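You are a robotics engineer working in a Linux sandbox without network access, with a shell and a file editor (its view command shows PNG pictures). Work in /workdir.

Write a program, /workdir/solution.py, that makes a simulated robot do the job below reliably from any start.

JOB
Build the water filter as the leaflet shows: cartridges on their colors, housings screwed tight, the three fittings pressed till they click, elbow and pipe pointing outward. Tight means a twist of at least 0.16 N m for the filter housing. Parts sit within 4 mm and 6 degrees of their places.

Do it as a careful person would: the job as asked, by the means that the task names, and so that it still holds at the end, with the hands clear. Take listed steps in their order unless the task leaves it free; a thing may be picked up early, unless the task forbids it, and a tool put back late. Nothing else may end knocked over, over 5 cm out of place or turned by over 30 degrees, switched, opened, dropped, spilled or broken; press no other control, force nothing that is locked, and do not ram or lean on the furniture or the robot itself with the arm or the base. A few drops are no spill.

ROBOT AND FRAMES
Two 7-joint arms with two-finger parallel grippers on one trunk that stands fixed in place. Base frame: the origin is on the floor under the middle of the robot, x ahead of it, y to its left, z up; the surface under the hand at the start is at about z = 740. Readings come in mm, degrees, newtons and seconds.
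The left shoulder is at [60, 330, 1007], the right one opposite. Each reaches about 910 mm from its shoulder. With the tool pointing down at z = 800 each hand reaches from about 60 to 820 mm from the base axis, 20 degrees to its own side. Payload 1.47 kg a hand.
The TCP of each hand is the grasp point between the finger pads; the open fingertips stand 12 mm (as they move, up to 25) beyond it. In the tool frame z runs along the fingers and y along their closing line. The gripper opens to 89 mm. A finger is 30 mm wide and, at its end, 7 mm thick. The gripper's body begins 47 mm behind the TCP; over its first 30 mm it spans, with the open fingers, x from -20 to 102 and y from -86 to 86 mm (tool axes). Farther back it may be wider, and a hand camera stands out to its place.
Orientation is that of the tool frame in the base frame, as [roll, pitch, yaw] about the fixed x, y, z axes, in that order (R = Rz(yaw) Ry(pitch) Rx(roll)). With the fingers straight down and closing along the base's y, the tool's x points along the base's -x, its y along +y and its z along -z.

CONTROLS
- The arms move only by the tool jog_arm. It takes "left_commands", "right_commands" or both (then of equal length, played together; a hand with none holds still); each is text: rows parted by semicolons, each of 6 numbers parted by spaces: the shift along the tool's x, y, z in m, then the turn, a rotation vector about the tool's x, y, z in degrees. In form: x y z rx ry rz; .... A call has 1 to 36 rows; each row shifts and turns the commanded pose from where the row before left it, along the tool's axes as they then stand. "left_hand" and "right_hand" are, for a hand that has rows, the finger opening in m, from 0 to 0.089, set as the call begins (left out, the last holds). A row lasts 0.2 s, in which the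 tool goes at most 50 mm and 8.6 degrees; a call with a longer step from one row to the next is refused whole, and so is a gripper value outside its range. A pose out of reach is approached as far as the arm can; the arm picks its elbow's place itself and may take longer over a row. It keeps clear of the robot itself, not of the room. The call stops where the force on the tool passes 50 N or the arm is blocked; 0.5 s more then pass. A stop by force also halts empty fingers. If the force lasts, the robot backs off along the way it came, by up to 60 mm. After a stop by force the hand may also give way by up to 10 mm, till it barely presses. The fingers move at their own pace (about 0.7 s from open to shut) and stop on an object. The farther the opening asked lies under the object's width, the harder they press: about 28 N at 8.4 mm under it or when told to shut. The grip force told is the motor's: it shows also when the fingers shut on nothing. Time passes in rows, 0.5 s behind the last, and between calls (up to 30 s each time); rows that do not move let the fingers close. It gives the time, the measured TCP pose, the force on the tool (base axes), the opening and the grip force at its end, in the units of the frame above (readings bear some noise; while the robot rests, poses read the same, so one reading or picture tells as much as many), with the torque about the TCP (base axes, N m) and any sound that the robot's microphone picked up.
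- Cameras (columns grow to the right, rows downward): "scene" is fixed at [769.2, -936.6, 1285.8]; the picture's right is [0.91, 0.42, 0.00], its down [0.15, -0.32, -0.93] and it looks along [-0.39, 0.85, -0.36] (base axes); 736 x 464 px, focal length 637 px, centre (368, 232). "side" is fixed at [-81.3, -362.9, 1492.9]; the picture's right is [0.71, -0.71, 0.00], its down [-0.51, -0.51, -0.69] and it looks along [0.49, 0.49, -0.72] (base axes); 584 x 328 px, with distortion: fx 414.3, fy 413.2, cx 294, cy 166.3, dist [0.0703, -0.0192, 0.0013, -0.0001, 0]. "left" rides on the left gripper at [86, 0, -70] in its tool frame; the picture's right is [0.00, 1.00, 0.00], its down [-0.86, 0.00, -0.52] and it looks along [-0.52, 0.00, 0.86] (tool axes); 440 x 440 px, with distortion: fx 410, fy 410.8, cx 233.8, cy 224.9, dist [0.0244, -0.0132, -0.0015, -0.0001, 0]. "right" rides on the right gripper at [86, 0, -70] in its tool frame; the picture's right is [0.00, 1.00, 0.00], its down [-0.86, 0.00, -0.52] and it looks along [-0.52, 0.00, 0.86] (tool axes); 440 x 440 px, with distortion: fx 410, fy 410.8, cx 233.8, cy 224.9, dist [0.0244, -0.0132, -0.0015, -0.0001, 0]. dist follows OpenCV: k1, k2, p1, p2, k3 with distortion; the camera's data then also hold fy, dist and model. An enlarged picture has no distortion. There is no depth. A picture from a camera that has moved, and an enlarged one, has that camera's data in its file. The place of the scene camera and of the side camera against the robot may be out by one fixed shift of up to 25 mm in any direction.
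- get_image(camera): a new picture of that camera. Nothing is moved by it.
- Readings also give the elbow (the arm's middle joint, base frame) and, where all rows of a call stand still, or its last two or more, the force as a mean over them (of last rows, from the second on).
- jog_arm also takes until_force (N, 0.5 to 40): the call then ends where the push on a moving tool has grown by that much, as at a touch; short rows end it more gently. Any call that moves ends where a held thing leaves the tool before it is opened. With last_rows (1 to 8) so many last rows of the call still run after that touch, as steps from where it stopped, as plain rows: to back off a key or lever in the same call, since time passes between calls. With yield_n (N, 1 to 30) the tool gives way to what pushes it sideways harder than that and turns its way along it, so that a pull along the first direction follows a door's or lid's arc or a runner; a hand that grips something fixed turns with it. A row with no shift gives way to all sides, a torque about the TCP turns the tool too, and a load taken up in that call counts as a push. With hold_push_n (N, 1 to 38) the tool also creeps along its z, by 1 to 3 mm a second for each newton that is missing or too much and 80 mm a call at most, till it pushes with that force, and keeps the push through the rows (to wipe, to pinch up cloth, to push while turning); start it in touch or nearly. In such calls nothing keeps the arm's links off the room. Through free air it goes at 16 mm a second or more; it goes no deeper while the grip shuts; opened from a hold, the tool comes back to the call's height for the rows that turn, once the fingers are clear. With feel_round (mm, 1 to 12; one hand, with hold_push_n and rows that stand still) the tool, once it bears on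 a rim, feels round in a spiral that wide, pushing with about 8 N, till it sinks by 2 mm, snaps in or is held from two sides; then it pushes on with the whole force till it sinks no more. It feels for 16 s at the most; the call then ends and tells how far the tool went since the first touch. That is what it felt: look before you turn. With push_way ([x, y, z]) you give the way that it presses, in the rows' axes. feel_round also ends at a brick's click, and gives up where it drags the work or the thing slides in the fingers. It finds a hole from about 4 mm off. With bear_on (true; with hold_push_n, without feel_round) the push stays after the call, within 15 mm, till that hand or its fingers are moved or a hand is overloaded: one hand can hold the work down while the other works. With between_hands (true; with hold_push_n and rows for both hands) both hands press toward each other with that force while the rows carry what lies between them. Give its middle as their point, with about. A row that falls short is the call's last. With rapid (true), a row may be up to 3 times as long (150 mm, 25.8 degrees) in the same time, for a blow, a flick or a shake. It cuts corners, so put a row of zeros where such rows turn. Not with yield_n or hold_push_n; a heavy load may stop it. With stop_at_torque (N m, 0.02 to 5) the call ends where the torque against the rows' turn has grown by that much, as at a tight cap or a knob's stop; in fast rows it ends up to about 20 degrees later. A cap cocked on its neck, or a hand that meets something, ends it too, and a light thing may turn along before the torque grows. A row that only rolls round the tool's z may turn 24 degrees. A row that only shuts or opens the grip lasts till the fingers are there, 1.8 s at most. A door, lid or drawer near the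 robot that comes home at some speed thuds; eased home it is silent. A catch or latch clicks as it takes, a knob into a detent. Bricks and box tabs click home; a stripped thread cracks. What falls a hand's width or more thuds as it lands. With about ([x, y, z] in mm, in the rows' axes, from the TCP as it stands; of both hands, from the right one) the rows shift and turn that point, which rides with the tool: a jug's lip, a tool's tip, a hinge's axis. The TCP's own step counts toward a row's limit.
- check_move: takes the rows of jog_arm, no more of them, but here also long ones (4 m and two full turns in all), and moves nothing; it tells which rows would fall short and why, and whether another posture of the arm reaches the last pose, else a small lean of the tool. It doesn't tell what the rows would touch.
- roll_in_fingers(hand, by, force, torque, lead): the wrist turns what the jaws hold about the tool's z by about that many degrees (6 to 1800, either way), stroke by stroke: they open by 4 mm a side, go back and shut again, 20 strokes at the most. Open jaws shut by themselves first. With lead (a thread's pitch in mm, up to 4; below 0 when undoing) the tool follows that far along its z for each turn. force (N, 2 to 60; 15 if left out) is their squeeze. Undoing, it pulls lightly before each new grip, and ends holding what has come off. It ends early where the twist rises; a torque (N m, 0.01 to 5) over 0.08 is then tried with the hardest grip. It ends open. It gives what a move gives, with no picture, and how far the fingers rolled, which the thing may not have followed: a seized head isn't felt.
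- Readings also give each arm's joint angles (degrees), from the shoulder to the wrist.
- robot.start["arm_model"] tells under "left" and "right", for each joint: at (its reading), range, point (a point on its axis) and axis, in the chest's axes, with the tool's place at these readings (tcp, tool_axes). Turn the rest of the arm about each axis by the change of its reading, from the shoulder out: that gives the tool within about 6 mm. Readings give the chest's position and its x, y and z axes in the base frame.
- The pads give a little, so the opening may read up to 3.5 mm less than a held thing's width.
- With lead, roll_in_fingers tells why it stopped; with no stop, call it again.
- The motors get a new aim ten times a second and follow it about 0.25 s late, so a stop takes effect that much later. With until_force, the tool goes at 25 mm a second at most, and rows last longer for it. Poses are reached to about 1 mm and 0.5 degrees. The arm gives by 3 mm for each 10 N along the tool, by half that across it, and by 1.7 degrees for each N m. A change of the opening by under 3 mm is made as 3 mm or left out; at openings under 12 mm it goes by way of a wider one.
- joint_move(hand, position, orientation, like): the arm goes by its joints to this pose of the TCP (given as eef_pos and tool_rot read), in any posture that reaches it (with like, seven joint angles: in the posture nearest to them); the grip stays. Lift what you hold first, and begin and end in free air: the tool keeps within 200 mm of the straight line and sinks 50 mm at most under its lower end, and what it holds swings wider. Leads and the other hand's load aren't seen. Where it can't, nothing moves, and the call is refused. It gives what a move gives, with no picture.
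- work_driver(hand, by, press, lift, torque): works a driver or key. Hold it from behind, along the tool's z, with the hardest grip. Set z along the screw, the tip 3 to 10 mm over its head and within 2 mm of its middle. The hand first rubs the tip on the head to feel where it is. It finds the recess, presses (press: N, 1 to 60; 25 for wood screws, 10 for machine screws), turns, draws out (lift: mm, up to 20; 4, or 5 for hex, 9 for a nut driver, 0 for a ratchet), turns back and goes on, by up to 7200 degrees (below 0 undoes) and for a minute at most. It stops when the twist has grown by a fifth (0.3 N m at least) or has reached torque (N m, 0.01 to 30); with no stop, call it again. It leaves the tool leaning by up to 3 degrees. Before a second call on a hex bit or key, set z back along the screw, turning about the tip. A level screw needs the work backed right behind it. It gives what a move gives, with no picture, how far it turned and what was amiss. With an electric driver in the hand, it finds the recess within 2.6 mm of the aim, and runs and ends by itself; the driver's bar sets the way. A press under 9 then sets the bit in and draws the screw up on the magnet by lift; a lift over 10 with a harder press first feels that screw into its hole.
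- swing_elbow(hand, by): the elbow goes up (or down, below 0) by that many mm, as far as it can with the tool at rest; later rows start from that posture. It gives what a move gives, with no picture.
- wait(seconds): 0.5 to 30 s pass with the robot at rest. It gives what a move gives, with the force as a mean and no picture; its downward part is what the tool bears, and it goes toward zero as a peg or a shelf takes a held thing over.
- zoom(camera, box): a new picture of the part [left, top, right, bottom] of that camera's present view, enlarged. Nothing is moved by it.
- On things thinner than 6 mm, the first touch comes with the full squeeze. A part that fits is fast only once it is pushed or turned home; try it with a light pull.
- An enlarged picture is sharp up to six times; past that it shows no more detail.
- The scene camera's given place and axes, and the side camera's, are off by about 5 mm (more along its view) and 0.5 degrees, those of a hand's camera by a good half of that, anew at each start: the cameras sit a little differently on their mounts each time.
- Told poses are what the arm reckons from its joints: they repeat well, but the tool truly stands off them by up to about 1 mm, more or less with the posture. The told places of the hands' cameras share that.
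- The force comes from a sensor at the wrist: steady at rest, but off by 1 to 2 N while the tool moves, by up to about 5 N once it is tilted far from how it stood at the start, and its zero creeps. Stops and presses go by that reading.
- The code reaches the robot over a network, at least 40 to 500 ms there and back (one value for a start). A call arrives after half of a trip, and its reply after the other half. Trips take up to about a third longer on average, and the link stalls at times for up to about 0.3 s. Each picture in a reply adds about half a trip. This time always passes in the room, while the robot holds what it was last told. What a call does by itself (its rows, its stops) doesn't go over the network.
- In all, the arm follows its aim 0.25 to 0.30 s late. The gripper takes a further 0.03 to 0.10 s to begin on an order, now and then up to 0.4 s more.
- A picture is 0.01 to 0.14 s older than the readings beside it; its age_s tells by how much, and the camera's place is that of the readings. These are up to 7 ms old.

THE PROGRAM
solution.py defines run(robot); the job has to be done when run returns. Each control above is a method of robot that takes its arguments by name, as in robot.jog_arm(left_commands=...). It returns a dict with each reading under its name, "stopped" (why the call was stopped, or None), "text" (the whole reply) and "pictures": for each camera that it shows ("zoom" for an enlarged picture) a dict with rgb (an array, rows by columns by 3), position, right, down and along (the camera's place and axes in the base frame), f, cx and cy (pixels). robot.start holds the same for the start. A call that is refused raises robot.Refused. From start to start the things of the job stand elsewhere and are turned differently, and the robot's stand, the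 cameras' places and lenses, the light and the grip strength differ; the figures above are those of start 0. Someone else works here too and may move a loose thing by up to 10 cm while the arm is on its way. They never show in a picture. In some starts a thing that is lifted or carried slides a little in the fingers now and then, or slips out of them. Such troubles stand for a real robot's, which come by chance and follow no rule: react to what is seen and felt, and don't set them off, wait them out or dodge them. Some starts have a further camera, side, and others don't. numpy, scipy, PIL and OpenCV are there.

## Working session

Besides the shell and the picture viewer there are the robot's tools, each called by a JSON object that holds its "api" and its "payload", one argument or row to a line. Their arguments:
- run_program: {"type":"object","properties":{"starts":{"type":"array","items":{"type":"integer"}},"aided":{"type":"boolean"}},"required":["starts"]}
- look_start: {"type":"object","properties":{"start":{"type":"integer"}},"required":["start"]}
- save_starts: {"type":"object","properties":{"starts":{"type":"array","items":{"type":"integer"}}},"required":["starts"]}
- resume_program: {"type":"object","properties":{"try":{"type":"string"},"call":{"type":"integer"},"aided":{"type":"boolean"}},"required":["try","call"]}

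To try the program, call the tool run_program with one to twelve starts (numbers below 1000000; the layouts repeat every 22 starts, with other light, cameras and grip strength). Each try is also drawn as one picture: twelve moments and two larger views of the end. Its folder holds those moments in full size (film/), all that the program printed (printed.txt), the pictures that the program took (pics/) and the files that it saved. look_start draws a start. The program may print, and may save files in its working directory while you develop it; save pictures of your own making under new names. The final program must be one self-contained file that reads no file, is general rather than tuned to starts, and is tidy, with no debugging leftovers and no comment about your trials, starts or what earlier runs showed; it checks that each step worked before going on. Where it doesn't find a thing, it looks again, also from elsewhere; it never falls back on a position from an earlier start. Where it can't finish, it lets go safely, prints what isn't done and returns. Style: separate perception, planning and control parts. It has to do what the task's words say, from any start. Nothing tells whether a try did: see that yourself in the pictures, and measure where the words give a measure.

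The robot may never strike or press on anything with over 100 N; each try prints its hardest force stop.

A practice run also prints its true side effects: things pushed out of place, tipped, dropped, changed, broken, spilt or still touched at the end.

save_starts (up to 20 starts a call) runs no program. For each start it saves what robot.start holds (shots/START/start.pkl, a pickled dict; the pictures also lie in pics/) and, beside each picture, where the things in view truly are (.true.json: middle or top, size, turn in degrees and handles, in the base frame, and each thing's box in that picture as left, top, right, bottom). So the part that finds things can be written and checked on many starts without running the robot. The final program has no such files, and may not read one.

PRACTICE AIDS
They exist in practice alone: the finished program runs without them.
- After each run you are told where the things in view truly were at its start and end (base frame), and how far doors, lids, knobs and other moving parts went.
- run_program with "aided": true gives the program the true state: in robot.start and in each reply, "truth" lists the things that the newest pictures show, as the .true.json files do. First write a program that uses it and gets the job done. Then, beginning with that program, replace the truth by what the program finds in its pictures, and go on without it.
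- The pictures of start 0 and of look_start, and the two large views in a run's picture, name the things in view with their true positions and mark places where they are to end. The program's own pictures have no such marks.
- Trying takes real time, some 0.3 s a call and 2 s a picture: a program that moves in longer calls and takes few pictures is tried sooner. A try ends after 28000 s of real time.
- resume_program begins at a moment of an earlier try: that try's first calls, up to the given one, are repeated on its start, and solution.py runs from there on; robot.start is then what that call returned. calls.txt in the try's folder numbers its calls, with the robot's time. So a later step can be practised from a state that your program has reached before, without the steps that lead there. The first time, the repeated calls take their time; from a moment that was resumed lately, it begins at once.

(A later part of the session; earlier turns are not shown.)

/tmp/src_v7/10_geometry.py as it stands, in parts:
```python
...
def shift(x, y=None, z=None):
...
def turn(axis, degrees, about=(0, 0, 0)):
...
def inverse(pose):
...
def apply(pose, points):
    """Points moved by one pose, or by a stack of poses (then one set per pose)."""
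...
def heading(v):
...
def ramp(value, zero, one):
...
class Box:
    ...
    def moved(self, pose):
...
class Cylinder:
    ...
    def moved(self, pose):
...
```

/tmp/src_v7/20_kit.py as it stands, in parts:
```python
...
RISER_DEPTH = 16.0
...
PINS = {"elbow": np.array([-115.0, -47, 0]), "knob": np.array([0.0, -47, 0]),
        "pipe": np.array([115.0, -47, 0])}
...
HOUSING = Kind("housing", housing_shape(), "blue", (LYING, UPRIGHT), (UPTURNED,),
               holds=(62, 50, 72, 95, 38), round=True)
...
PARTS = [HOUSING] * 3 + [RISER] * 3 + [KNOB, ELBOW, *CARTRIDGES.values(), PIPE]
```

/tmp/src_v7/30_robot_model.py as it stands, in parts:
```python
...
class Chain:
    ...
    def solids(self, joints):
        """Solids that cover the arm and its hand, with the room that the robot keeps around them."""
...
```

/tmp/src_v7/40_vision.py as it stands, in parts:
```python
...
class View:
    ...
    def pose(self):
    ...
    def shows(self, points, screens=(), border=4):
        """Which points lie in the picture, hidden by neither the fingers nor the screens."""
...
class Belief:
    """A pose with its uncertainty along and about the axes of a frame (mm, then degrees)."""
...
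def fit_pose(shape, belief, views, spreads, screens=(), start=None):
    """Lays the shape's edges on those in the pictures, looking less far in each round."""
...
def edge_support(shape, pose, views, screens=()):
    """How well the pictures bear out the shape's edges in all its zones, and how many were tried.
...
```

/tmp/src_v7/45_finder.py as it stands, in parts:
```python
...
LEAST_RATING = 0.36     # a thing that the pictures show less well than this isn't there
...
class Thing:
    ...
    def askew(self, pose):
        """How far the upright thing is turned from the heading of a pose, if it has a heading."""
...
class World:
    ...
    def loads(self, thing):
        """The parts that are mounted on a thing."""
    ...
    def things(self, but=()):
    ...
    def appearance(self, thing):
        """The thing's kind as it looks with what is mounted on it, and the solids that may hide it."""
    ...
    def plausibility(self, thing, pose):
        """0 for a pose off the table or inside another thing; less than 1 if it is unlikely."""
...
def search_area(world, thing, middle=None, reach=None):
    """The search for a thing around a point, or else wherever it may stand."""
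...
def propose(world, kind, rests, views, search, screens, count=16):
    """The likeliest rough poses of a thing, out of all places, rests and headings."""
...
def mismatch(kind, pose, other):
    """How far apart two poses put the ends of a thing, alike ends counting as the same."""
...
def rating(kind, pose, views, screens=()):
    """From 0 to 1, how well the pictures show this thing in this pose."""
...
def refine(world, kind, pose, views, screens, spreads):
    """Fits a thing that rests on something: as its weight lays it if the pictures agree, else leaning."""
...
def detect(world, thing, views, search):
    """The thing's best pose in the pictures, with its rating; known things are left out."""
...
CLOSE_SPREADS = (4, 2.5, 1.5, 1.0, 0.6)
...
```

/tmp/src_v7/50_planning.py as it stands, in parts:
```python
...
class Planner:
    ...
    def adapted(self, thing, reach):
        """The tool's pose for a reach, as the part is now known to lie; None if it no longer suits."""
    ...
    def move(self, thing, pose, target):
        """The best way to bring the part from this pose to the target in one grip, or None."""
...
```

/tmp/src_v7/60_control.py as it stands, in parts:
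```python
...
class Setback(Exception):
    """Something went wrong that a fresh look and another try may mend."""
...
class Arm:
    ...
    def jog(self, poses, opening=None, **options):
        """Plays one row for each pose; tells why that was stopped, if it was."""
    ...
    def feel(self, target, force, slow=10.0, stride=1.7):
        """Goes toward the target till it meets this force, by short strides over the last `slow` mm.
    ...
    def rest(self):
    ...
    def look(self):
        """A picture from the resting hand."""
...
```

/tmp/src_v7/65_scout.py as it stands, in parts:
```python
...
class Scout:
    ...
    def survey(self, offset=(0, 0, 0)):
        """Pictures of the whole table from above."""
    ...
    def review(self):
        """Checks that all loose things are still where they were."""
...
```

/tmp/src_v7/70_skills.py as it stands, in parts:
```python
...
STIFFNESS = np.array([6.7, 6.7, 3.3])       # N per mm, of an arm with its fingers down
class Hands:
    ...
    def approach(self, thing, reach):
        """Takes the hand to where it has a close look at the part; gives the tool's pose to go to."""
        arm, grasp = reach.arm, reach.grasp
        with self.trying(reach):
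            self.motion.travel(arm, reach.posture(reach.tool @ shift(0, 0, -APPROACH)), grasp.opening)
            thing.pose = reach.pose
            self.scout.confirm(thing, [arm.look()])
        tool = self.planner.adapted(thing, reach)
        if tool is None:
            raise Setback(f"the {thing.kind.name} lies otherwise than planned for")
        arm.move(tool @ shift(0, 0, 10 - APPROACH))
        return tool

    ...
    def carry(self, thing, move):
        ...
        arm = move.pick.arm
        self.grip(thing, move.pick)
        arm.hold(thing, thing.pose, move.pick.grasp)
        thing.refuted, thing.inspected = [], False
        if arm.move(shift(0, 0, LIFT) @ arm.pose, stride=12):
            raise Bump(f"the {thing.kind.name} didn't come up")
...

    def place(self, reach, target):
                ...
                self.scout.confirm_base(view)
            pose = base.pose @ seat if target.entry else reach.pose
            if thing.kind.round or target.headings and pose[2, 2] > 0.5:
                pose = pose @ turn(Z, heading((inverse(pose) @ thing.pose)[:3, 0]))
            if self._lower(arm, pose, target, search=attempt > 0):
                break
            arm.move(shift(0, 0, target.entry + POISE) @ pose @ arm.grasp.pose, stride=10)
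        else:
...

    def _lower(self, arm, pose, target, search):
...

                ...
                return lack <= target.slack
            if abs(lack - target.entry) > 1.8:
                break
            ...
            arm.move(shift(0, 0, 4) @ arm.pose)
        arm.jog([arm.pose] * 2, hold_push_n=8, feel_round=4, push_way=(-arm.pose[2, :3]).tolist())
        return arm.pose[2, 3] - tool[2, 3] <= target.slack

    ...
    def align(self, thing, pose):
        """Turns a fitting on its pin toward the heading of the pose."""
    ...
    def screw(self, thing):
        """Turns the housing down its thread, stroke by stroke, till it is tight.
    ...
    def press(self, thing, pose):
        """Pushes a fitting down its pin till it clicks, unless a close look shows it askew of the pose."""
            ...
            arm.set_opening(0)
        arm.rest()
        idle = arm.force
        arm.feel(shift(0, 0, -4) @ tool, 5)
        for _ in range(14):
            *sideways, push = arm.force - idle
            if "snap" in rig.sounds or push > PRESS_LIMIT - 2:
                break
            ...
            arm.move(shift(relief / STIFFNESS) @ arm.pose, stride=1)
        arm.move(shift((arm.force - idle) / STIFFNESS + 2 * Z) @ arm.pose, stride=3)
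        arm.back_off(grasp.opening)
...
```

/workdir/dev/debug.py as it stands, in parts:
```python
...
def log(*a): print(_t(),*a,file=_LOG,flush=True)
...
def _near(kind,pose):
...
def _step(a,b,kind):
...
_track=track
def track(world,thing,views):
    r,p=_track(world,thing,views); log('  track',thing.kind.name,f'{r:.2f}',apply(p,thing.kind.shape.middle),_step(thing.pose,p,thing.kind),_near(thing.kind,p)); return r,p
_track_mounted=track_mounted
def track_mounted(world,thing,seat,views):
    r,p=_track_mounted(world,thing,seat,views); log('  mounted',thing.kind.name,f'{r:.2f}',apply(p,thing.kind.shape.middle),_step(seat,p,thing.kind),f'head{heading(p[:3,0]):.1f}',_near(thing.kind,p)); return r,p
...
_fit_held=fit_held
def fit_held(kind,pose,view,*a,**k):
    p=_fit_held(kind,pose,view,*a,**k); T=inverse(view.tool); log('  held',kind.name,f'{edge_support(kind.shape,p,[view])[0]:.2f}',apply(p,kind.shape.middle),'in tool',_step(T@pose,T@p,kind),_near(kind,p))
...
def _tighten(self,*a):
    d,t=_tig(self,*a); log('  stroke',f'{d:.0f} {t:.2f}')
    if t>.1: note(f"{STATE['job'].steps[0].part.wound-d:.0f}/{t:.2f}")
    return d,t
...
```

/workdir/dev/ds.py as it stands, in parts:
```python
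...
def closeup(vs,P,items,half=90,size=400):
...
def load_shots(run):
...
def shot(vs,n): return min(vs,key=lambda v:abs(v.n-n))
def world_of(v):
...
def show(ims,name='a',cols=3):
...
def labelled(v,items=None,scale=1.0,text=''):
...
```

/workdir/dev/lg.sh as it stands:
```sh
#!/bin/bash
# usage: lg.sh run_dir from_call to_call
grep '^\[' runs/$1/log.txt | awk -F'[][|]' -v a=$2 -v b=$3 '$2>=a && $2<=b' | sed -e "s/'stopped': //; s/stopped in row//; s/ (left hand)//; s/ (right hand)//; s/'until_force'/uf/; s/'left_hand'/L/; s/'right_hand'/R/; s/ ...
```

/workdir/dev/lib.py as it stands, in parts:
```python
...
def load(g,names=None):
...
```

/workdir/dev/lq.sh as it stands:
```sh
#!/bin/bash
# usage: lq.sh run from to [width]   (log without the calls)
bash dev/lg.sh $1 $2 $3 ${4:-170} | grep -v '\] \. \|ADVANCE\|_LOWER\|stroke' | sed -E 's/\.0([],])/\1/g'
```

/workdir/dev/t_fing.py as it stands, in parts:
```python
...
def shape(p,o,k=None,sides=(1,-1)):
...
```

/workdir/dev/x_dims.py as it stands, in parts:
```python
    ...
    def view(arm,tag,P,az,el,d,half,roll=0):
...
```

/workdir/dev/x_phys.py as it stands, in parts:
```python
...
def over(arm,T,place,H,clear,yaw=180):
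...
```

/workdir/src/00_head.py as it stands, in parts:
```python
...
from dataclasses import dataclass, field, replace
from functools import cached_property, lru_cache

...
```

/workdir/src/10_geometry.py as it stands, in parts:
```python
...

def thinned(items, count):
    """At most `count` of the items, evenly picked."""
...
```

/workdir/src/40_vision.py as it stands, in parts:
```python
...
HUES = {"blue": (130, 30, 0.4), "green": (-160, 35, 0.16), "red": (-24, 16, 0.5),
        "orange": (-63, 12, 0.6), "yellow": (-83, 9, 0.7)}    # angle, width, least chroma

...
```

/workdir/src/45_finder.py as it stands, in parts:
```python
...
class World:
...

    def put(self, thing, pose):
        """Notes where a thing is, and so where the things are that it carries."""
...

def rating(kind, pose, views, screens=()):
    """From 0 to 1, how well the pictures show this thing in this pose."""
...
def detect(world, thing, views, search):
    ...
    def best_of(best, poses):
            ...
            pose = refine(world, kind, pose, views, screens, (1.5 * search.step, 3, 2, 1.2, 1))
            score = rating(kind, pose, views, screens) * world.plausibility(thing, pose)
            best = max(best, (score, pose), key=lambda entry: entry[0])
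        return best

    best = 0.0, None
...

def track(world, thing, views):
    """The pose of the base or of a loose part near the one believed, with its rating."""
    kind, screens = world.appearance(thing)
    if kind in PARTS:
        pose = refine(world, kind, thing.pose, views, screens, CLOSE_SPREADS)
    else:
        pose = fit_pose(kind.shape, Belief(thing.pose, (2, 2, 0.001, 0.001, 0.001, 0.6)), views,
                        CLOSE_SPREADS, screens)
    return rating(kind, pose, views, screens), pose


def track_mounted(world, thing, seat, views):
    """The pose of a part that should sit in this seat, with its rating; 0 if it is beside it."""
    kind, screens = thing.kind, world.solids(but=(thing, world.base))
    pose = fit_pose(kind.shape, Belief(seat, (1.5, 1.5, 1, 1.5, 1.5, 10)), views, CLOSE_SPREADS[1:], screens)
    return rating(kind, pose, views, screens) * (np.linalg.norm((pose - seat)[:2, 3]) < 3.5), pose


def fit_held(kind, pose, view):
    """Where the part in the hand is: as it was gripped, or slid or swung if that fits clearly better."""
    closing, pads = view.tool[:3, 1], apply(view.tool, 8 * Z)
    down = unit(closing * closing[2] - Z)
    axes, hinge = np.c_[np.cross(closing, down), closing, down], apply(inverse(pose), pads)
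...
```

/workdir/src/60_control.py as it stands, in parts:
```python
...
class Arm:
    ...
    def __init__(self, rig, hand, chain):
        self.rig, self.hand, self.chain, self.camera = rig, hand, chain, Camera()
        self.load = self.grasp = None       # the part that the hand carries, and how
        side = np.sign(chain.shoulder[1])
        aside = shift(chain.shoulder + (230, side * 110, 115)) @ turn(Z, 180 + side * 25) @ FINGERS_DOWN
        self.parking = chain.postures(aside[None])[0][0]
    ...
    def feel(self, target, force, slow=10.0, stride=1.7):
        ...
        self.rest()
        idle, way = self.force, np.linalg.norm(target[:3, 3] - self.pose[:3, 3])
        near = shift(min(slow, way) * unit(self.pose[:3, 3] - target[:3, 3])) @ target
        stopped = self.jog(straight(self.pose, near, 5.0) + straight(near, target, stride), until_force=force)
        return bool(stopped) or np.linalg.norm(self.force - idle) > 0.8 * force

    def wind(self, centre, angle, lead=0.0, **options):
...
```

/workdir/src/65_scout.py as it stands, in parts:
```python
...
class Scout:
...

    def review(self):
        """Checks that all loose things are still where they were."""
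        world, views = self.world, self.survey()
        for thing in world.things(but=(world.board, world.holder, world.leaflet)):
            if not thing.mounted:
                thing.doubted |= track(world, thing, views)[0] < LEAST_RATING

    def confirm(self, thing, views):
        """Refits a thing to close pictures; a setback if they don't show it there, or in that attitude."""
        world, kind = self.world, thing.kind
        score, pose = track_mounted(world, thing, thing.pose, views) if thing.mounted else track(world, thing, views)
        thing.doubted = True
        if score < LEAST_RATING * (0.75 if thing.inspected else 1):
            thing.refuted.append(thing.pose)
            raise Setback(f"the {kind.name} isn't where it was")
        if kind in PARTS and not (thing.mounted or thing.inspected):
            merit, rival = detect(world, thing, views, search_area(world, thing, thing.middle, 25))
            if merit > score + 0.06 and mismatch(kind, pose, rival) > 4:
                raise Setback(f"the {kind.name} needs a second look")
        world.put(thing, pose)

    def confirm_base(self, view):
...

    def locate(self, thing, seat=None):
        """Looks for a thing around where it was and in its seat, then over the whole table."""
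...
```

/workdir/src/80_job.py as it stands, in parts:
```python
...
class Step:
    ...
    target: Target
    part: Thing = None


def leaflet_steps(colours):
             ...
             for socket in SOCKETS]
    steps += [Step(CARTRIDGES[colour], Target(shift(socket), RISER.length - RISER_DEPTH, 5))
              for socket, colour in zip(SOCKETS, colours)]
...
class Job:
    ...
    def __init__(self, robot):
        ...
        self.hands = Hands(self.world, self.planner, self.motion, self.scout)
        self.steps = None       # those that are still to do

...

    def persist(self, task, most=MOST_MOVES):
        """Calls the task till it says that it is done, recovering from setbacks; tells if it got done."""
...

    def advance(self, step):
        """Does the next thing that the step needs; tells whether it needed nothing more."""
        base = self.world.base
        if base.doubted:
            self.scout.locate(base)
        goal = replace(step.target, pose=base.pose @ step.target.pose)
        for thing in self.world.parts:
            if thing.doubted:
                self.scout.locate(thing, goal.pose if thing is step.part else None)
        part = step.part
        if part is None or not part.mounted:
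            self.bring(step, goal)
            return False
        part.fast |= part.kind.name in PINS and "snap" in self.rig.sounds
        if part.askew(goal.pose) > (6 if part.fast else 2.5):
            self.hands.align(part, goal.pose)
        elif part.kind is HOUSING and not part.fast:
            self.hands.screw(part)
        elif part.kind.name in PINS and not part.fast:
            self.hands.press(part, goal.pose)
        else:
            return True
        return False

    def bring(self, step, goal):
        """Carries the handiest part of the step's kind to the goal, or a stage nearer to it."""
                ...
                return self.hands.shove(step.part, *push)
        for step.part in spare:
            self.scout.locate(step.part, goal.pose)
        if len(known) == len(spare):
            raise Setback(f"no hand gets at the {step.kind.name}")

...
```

```bash
cd /workdir && bash dev/lq.sh 023_start92 0 36 200 | head -30; grep -c . runs/023_start92/log.txt; grep "pipe" runs/023_start92/log.txt | head -8 | cut -c1-200; for r in runs/01[568]_* runs/02[03]_*; do echo -n "$(basename $r | sed s/_start/:/) $(grep -m1 'detect pipe' $r/log.txt | awk '{print $4}') | "; done
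```

```text
[0|0] PREPARE 
[26|44] detect board 0.47 (array([584.2, 124.7, 754. ]), [0, 0, 1]) 5s
[26|44] edge 384
[26|44] detect leaflet 0.63 (array([885. , 83.5, 872.6]), [-0, 0, 1]) 2s
[26|44] detect base 0.81 (array([620.7, 294.7, 774.5]), [0, -0, 1]) 6s
[26|44] detect housing 0.73 (array([430.2, 282.8, 780.7]), [1, -0.03, -0]) 7s
[26|44] detect housing 0.72 (array([568.7, -194.5, 780.5]), [1, 0, -0]) 5s
[26|44] detect housing 0.67 (array([668. , 505.4, 780.4]), [1, -0.07, -0.01]) 5s
[26|44] detect riser 0.73 (array([555.6, -80.3, 786. ]), [0, 0, 1]) 2s
[26|44] detect riser 0.73 (array([695.4, -80.8, 786. ]), [0, -0, 1]) 2s
[26|44] detect riser 0.71 (array([625.3, -80.6, 786. ]), [0, 0, 1]) 3s
[26|44] detect knob 0.66 (array([662.1, 184.6, 764. ]), [0, -0, 1]) 3s
[26|44] detect elbow 0.67 (array([439.1, 127. , 761.2]), [-0.16, -0.98, -0.08]) 5s
[26|44] detect orange cartridge 0.81 (array([743.2, 458.3, 791.9]), [0.01, -0, 1]) 3s
[26|44] detect black cartridge 0.78 (array([568.7, 448.6, 792. ]), [-0, 0, 1]) 3s
[26|44] detect white cartridge 0.60 (array([674.2, 82.8, 792. ]), [-0, -0, 1]) 8s
[26|44] detect pipe 0.47 (array([866.6, 286.7, 748.9]), [-0.01, 0.97, -0.23]) 19s
[32|82] track base 0.79 [620.8 294.7 774.5] d[0.2 0.1 -0. ] r[0. 0. 0.] true[622, 294, 774] tilt0 yaw-1.0
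[32|82] colours ('white', 'black', 'orange')
[32|82] LOCATE pipe
590
[26|44]   detect pipe 0.47 (array([866.6, 286.7, 748.9]), [-0.01, 0.97, -0.23]) 19s
[32|82] LOCATE pipe
[38|92]   detect pipe 0.46 (array([741.7, 308.8, 752.8]), [-0.1, -0.99, -0.14]) 12s
[543|1222] ADVANCE pipe
[543|1222] LOCATE pipe
[550|1234]   mounted pipe 0.09 [759.8 246.9 850.1] d[ 0.2 -0.8  0.1] r[-0.3  0.6  0.9] head0.7 true[717.0, -257.0, 761.0] tilt94 yaw177.0
[550|1234]   detect pipe 0.39 (array([743.1, 300.7, 752.6]), [-0.07, 1.0, -0.07]) 16s
[550|1234] SETBACK no hand gets at the pipe
015:3 0.58 | 015:4 0.50 | 015:5 0.54 | 015:6 0.59 | 016:66 0.52 | 016:67 0.58 | 016:68 0.40 | 016:73 0.45 | 016:74 0.51 | 016:75 0.15 | 018:76 0.52 | 018:77 0.50 | 018:78 0.56 | 018:79 0.55 | 018:80 0.55 | 018:81 0.59 | 020:82 0.58 | 020:83 0.50 | 020:84 0.59 | 020:85 0.64 | 020:86 0.57 | 020:87 0.52 | 023:103 0.68 | 023:90 0.53 | 023:92 0.47 | 023:95 0.50 | 023:96 0.68 | 023:98 0.57 | 
```

```bash
cd /workdir && cat dev/t_det2.py
```

```text
import os; os.environ['OMP_NUM_THREADS']=os.environ['OPENBLAS_NUM_THREADS']='1'
exec(open('/workdir/dev/ds.py').read())
def one(run):
    s=int(run.split('start')[1]); vs=load_shots(run)[:8]; t0=time.time()
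    w=World(); line=f'{s}(L{s%22}): '
    for th in (w.board,w.leaflet,w.base,*w.parts):
        r,pose=detect(w,th,vs,search_area(w,th))
        if pose is None: line+=f'{th.kind.name[:3]} NONE!! '; continue
        w.put(th,pose)
        if th is w.board: w.table_edge=find_table_edge(pose,vs); line+=f'edge{w.table_edge:.0f} '
        tr=true_of(s,th.kind.name); ref=th.middle if th.kind is not LEAFLET else apply(pose,[0,96,0])
        if not tr: continue
        t=min(tr,key=lambda t:np.linalg.norm((ref-t['centre'])[:2])); e=np.linalg.norm((ref-t['centre'])[:2 if th.kind not in PARTS else 3])
        a=angle_between(pose[:3,2],Z); et=min(abs(a-t['tilt']),abs(180-a-t['tilt']) if th.kind.reversible else 999) if th.kind in PARTS else 0
        st=th.kind in PARTS and w.straddles(th.kind,pose)
        line+=f'{th.kind.name[:3]}{"^"*bool(st)} {r:.2f}/{e:.0f}mm/{et:.0f}d{"!!" if e>5 or et>6 else ""} ' if (r<.55 or e>5 or et>4 or st) else ''
    pickle.dump([(t.kind.name,t.pose) for t in w.things()]+[('edge',w.table_edge)],open(f'/workdir/dev/world_{s}.pkl','wb'))
    return line+f' t={time.time()-t0:.0f}'
if __name__=='__main__':
    runs=[os.path.basename(r) for p in sys.argv[1:] for r in sorted(glob.glob('/workdir/runs/'+p))]
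    for l in pmap(one,runs): print(l,flush=True)
```

```bash
cd /workdir && cat > /tmp/v.py <<'EOF'
exec(open('/workdir/dev/ds.py').read())
vs=load_shots('023_start92'); w=world_of(shot(vs,32)); good=world_of(shot(vs,612)).parts[-1].pose; th=w.parts[-1]; bad=th.pose; sv=vs[:8]
kind,screens=w.appearance(th)
p=refine(w,kind,good,sv,screens,(4.5,3,2,1.2,1)); print('real',rating(kind,p,sv,screens),w.plausibility(th,p),apply(p,kind.shape.middle),edge_support(kind.shape,p,sv,screens))
print('false',rating(kind,bad,sv,screens),w.plausibility(th,bad),edge_support(kind.shape,bad,sv,screens))
known=w.solids(but=(th,w.board)); S=search_area(w,th)
for q in propose(w,kind,kind.rests,sv,S,known): print(apply(q,kind.shape.middle),round(mismatch(kind,q,good)),end=' | ')
show([closeup(sv,apply(q,kind.shape.middle),[(kind.shape,q)]) for q in (p,bad)]+[labelled(shot(vs,38),[(kind.shape,world_of(shot(vs,45)).parts[-1].pose)])])
EOF
python3 /tmp/v.py
```

```text
real 0.5362126703812785 1.0 [ 719.  -257.4  761.2] (0.5714044110561918, 305)
false 0.4718648442918961 1.0 (0.5287160303511607, 83)
[ 722.6 -258.5  761. ] 8 | [ 717.4 -257.8  761. ] 10 | [ 728.6 -258.5  749. ] 17 | [ 731.4 -256.3  749. ] 31 | [365.4 304.7 749. ] 677 | [ 725.4 -256.3  761. ] 24 | [ 368.4 -112.3  749. ] 397 | [365.6   2.7 749. ] 525 | [ 365.6 -132.3  749. ] 433 | [ 363.4 -277.   689. ] 389 | [365.6 143.7 749. ] 637 | [365.4   3.5 749. ] 514 | [365.4 144.5 749. ] 627 | [ 365.4 -128.5  749. ] 424 | [ 368.4 -137.5  749. ] 416 | [ 720.4 -259.   761. ] 139 | 
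```

View /workdir/view/a.png

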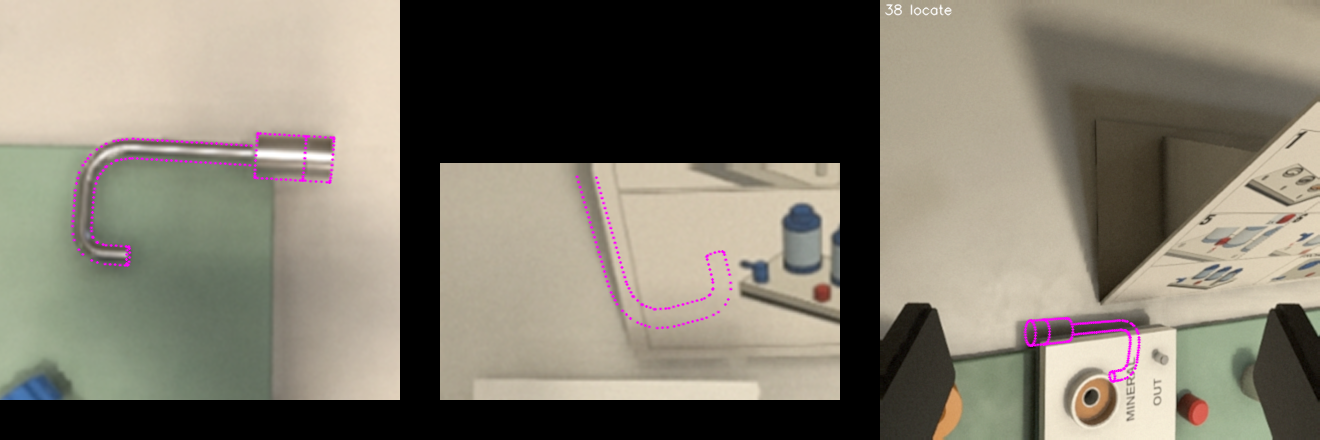

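```bash
cd /workdir && cat > /tmp/v.py <<'EOF'
exec(open('/workdir/dev/ds.py').read())
vs=load_shots('023_start92'); w=world_of(shot(vs,32)); good=world_of(shot(vs,612)).parts[-1].pose; th=w.parts[-1]; bad=th.pose; sv=vs[:8]; th.pose=None
kind,screens=w.appearance(th)
known=w.solids(but=(th,w.board)); S=search_area(w,th)
print('good',good[2,:3].round(2).tolist(), 'board',w.board.pose[:3,3],heading(w.board.pose[:3,0]))
for q in propose(w,kind,kind.rests,sv,S,known)[:6]:
    p=refine(w,kind,q,sv,screens,(4.5,3,2,1.2,1))
    print(apply(q,kind.shape.middle),round(mismatch(kind,q,good)),'->',apply(p,kind.shape.middle),p[2,:3].round(2).tolist(),round(mismatch(kind,p,good)),round(rating(kind,p,sv,screens),2),w.plausibility(th,p))
r,p=detect(w,th,sv,S); print(r,apply(p,kind.shape.middle))
print(w.table_edge)
EOF
python3 /tmp/v.py; cat shots/4/pics/000_scene.true.json | python3 -c "import json,sys; print([t for t in json.load(sys.stdin)['things'] if 'pipe' in t['name'] or 'board' in t['name']])"
```

```text
good [-0.02, 1.0, -0.03] board [584.2 124.7 752. ] -89.89457304401645
[ 722.6 -258.5  761. ] 8 -> [ 721.2 -257.1  761.2] [-0.01, 1.0, -0.07] 7 0.45 1.0
[ 717.4 -257.8  761. ] 10 -> [ 717.4 -258.3  761.1] [-0.02, 1.0, -0.06] 11 0.35 1.0
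[ 728.6 -258.5  749. ] 17 -> [ 726.5 -257.6  760.9] [-0.02, 1.0, -0.06] 9 0.38 1.0
[ 731.4 -256.3  749. ] 31 -> [ 728.2 -254.6  759. ] [-0.02, 1.0, -0.02] 23 0.3 1.0
[365.4 304.7 749. ] 677 -> [368.4 303.9 737.2] [-0.5, 0.86, -0.06] 672 0.31 0.0
[ 725.4 -256.3  761. ] 24 -> [ 724.5 -254.4  761.5] [0.02, 1.0, -0.07] 20 0.3 1.0
0.4718648442918961 [866.6 286.7 748.9]
384.48670183033215
[{'name': 'outlet pipe', 'centre': [717.0, -257.0, 761.0], 'size': [73.0, 22.0, 131.0], 'yaw': 177.0, 'tilt': 94, 'foot_top_z': [745.0, 777.0], 'box': [454, 334, 524, 371]}, {'name': 'green kit board', 'centre': [585.0, 125.0, 757.0], 'size': [840.0, 330.0, 34.0], 'yaw': -90.0, 'tilt': 0, 'foot_top_z': [740.0, 774.0], 'box': [228, 220, 512, 412]}]
```

```bash
cd /workdir && cp -r src /tmp/src_v7b && cat > /tmp/e.py <<'EOF'
import sys; sys.path.insert(0,'/workdir/dev'); from ed import *
sub('10','''def thinned(items, count):''','''def spun(pose, like):
    """The pose turned about its own z till its x points as nearly as it can like that of another."""
    return pose @ turn(Z, heading((inverse(pose) @ like)[:3, 0]))


def thinned(items, count):''')
sub('40','"yellow": (-83, 9, 0.7)}    #','"yellow": (-83, 9, 0.45)}   #')
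sub('45','''    def put(self, thing, pose):''','''    def stack(self, pose):
        """The parts that are mounted in this place on the base, from the inside out."""
        here = [part for part in self.loads(self.base) if np.linalg.norm((part.pose - pose)[:2, 3]) < 12]
        return sorted(here, key=lambda part: part.kind.length)

    def put(self, thing, pose):''')
sub('45','''            score = rating(kind, pose, views, screens) * world.plausibility(thing, pose)
''','''            score = rating(kind, pose, views, screens) * world.plausibility(thing, pose)
            if kind in PARTS:
                score *= 0.75 + 0.25 * ramp(share_shown(kind, pose, views, screens), 0.3, 0.8)
''')
sub('45','''def rating(kind, pose, views, screens=()):''','''def share_shown(kind, pose, views, screens):
    """How much of a thing in this pose any of the pictures can show."""
    return np.any([view.shows(apply(pose, kind.shape.spots), screens) for view in views], axis=0).mean()


def rating(kind, pose, views, screens=()):''')
cut('45','def track(world, thing, views):','def fit_held(','''def track(world, thing, views):
    """The pose of the base or of a part near the one believed, with its rating."""
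    if thing.mounted:
        return track_mounted(world, thing, thing.pose, views)
    kind, screens = world.appearance(thing)
    if kind in PARTS:
        pose = refine(world, kind, thing.pose, views, screens, CLOSE_SPREADS)
    else:
        pose = fit_pose(kind.shape, Belief(thing.pose, (2, 2, 0.001, 0.001, 0.001, 0.6)), views,
                        CLOSE_SPREADS, screens)
    return rating(kind, pose, views, screens), pose


def track_mounted(world, thing, seat, views):
    """The pose of a part that should sit in this seat, with its rating; 0 if it is beside it."""
    kind, screens = thing.kind, world.solids(but=(thing, world.base))
    screens += [solid.moved(shift(0, 0, -2)) for solid in world.base.solids]
    pose = fit_pose(kind.shape, Belief(seat, (1.5, 1.5, 1, 1.5, 1.5, 10)), views, CLOSE_SPREADS[1:], screens)
    return rating(kind, pose, views, screens) * (np.linalg.norm((pose - seat)[:2, 3]) < 5), pose


''')
# scout
cut('65','    def review(self):','        if kind in PARTS and not (thing.mounted','''    def review(self):
        """Checks that all things that are loose and uncovered are still where they were."""
        world, views = self.world, self.survey()
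        for thing in world.things(but=(world.board, world.holder, world.leaflet)):
            if not (thing.fast or thing in world.stack(thing.pose)[:-1]):
                thing.doubted |= track(world, thing, views)[0] < LEAST_RATING

    def confirm(self, thing, views):
        """Refits a thing to close pictures; a setback if they don't show it there, or in that attitude."""
        world, kind = self.world, thing.kind
        score, pose = track(world, thing, views)
        thing.doubted = True
        if score < LEAST_RATING * (0.75 if thing.mounted or thing.inspected else 1):
            thing.refuted.append(thing.pose)
            raise Setback(f"the {kind.name} isn't where it was")
''')
sub('65','''                raise Setback(f"the {kind.name} needs a second look")
        world.put(thing, pose)
''','''                raise Setback(f"the {kind.name} needs a second look")
        world.put(thing, spun(pose, thing.pose) if kind.round else pose)
''')
sub('65','''    def locate(self, thing, seat=None):''','''    def confirm_under(self, pose, view):
        """The same for the part over which another is to be set down in this pose."""
        world = self.world
        for part in world.stack(pose)[-1:]:
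            if share_shown(part.kind, part.pose, [view], world.solids(but=(part, world.base))) > 0.4:
                self.confirm(part, [view])

    def locate(self, thing, seat=None):''')
# arm
sub('60','''        self.load = self.grasp = None       # the part that the hand carries, and how
''','''        self.load = self.grasp = None       # the part that the hand carries, and how
        self.idle = np.zeros(3)             # the force that it read before it last felt for something
''')
sub('60','''        idle, way = self.force, np.linalg.norm''','''        self.idle, way = self.force, np.linalg.norm''')
sub('60','''np.linalg.norm(self.force - idle) > 0.8 * force
''','''np.linalg.norm(self.force - self.idle) > 0.8 * force

    def feel_round(self):
        """Feels in a spiral for the hole under the held part, then gives way to what pushes it sideways."""
        self.jog([self.pose] * 2, hold_push_n=8, feel_round=4, push_way=(-self.pose[2, :3]).tolist())
        for _ in range(5):
            push = (self.force - self.idle) * (1, 1, 0)
            if np.linalg.norm(push) < 2:
                break
            self.move(shift(push / 3.5) @ self.pose, stride=1)
''')
# skills
sub('70','''            self.scout.confirm(thing, [arm.look()])
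        tool = self.planner.adapted(thing, reach)
        if tool is None:
            raise Setback(f"the {thing.kind.name} lies otherwise than planned for")
''','''            self.scout.confirm(thing, [arm.look()])
            tool = self.planner.adapted(thing, reach)
            if tool is None:
                raise Setback(f"the {thing.kind.name} lies otherwise than planned for")
''')
sub('70','''        thing.refuted, thing.inspected = [], False
''','''        thing.refuted, thing.inspected, thing.fast = [], False, False
''')
sub('70','''            pose = base.pose @ seat if target.entry else reach.pose
            if thing.kind.round or target.headings and pose[2, 2] > 0.5:
                pose = pose @ turn(Z, heading((inverse(pose) @ thing.pose)[:3, 0]))
''','''            pose = base.pose @ seat if target.entry else reach.pose
            if attempt:
                self.scout.confirm_under(pose, view)
            if thing.kind.round or target.headings and pose[2, 2] > 0.5:
                pose = spun(pose, thing.pose)
''')
sub('70','''            if abs(lack - target.entry) > 1.8:''','''            if lack < target.entry - 1.8:''')
sub('70','''        arm.jog([arm.pose] * 2, hold_push_n=8, feel_round=4, push_way=(-arm.pose[2, :3]).tolist())
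''','''        arm.feel_round()
''')
sub('70','''        arm.rest()
        idle = arm.force
        arm.feel(shift(0, 0, -4) @ tool, 5)
        for _ in range(14):
            *sideways, push = arm.force - idle
''','''        arm.feel(shift(0, 0, -4) @ tool, 5)
        for _ in range(14):
            *sideways, push = arm.force - arm.idle
''')
sub('70','''shift((arm.force - idle) / STIFFNESS''','''shift((arm.force - arm.idle) / STIFFNESS''')
# job
sub('80','''    part: Thing = None
''','''    part: Thing = None      # the one that was last chosen for it
''')
sub('80','RISER.length - RISER_DEPTH, 5))','RISER.length - RISER_DEPTH, 8))')
cut('80','        self.steps = None       # those','    def persist(','''        self.steps = []

    def build(self):
        if self.persist(self.prepare):
            for _ in range(2 * len(self.steps)):
                pending = self.pending()
                if not (pending and self.persist(partial(self.advance, pending[0]))):
                    break
                self.rig.sounds.clear()
                self.planner.failed.clear()
        self.persist(self.stand_clear, 4)
        if not self.steps:
            print("Not done: nothing is built, as the kit couldn't be made out.")
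        elif self.pending():
            print("Not done: " + ", ".join(step.kind.name for step in self.pending()) + ".")
        else:
            print("The water filter is built.")

    def goal(self, step):
        return replace(step.target, pose=self.world.base.pose @ step.target.pose)

    def occupant(self, step):
        """The part that is mounted in the step's place, or None."""
        return next((part for part in self.world.stack(self.goal(step).pose) if part.kind is step.kind), None)

    def pending(self):
        """The steps that aren't done yet, or have come undone."""
        def is_done(step, part):
            loose = not (step.kind is HOUSING or step.kind.name in PINS)
            return part and not part.doubted and (loose or part.fast) and part.askew(self.goal(step).pose) <= 6

        return [step for step in self.steps if not is_done(step, self.occupant(step))]

''')
cut('80','    def advance(self, step):','    def bring(','''    def advance(self, step):
        """Does the next thing that the step needs; tells whether its turn is over."""
        if self.world.base.doubted:
            self.scout.locate(self.world.base)
        goal = self.goal(step)
        for thing in self.world.parts:
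            if thing.doubted:
                self.scout.locate(thing, goal.pose if thing is step.part else None)
        part = self.occupant(step)
        if part and step.kind.name in PINS and "snap" in self.rig.sounds:
            part.fast = True
        if step not in self.pending()[:1]:
            return True
        if part is None:
            self.bring(step, goal)
        elif part.askew(goal.pose) > 2.5:
            self.hands.align(part, goal.pose)
        elif part.kind is HOUSING:
            self.hands.screw(part)
        else:
            self.hands.press(part, goal.pose)
        return False

''')
sub('80','''        for step.part in spare:
            self.scout.locate(step.part, goal.pose)
''','''        for step.part in spare:
            step.part.refuted += [step.part.pose] * (step.part in known)
            self.scout.locate(step.part, goal.pose)
''')
sub('00','from functools import cached_property, lru_cache','from functools import cached_property, lru_cache, partial')
sub('dev/debug.py',"STATE['job'].steps[0].part.wound","STATE['job'].occupant(STATE['job'].pending()[0]).wound")
sub('dev/debug.py',"    r,p=_track(world,thing,views); log(","    r,p=_track(world,thing,views)\n    if not thing.mounted: log(")
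sub('dev/debug.py',"_step(thing.pose,p,thing.kind),_near(thing.kind,p)); return r,p\n_track_mounted","_step(thing.pose,p,thing.kind),_near(thing.kind,p))\n    return r,p\n_track_mounted")
EOF
python3 /tmp/e.py && python3 dev/lib.py dev/debug.py && grep -n "confirm_under" -B8 -A6 src/70_skills.py
```

```text
2765 lines
79-        seat = inverse(base.pose) @ reach.pose
80-        for attempt in range(3):
81-            view = arm.look()
82-            arm.hold(thing, fit_held(thing.kind, thing.pose, view), arm.grasp)
83-            if target.entry:
84-                self.scout.confirm_base(view)
85-            pose = base.pose @ seat if target.entry else reach.pose
86-            if attempt:
87:                self.scout.confirm_under(pose, view)
88-            if thing.kind.round or target.headings and pose[2, 2] > 0.5:
89-                pose = spun(pose, thing.pose)
90-            if self._lower(arm, pose, target, search=attempt > 0):
91-                break
92-            arm.move(shift(0, 0, target.entry + POISE) @ pose @ arm.grasp.pose, stride=10)
93-        else:
```

```bash
cd /workdir && timeout 575 python3 dev/t_det2.py '023_*' '020_*' '016_start7[35]' '016_start68' 2>&1 | cut -c1-260
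```

```text
103(L15): edge386 boa 0.52/1mm/0d elb^ 0.75/3mm/0d ora^ 0.83/4mm/0d pip^ 0.68/2mm/2d  t=72
90(L2): edge285 boa 0.46/2mm/0d hou^ 0.71/2mm/0d hou^ 0.67/1mm/0d elb^ 0.71/1mm/1d ora^ 0.70/1mm/1d bla^ 0.63/0mm/1d pip^ 0.53/2mm/5d  t=75
92(L4): edge384 boa 0.47/1mm/0d hou^ 0.73/1mm/0d hou^ 0.67/2mm/0d elb 0.67/1mm/5d ora^ 0.81/2mm/1d pip^ 0.54/2mm/0d  t=57
95(L7): edge285 boa 0.52/1mm/0d hou^ 0.63/1mm/1d hou^ 0.57/1mm/1d hou^ 0.50/1mm/0d pip^ 0.47/0mm/1d  t=88
96(L8): edge314 boa 0.50/1mm/0d hou^ 0.69/2mm/0d bla^ 0.48/1mm/0d pip^ 0.68/2mm/0d  t=63
98(L10): edge286 boa 0.53/1mm/0d hou^ 0.59/1mm/1d whi^ 0.67/1mm/0d pip^ 0.57/1mm/0d  t=66
82(L16): edge312 hou^ 0.73/2mm/0d hou^ 0.64/1mm/0d bla^ 0.61/1mm/1d pip^ 0.58/3mm/2d  t=63
83(L17): edge184 boa 0.49/0mm/0d hou^ 0.65/1mm/0d hou^ 0.66/1mm/1d ora^ 0.62/1mm/1d pip^ 0.50/1mm/0d  t=71
84(L18): edge312 hou^ 0.70/3mm/0d hou^ 0.63/1mm/0d hou^ 0.63/1mm/1d elb^ 0.71/1mm/0d ora^ 0.60/2mm/0d bla 0.52/2mm/0d whi 0.45/1mm/0d pip^ 0.59/2mm/3d  t=71
85(L19): edge236 boa 0.47/1mm/0d hou^ 0.74/2mm/0d hou^ 0.74/2mm/0d pip^ 0.64/1mm/0d  t=54
86(L20): edge234 boa 0.53/1mm/0d lea 0.48/1mm/0d whi^ 0.67/1mm/0d pip^ 0.57/1mm/2d  t=57
87(L21): edge185 boa 0.51/1mm/0d lea 0.49/2mm/0d hou^ 0.75/1mm/0d ora^ 0.76/1mm/1d bla^ 0.74/1mm/0d pip 0.52/3mm/0d  t=57
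73(L7): edge285 hou^ 0.73/1mm/1d hou^ 0.67/1mm/0d hou^ 0.64/2mm/0d kno 0.70/1mm/180d!! pip^ 0.46/1mm/1d  t=79
75(L9): edge386 boa 0.54/2mm/0d hou^ 0.62/2mm/0d kno^ 0.75/3mm/3d elb^ 0.74/1mm/1d whi^ 0.60/2mm/1d pip 0.46/5mm/0d  t=67
68(L2): edge285 boa 0.46/2mm/0d hou^ 0.70/1mm/0d hou^ 0.66/1mm/0d elb^ 0.73/1mm/0d ora^ 0.74/1mm/1d bla^ 0.64/0mm/0d pip^ 0.51/2mm/4d  t=70
```

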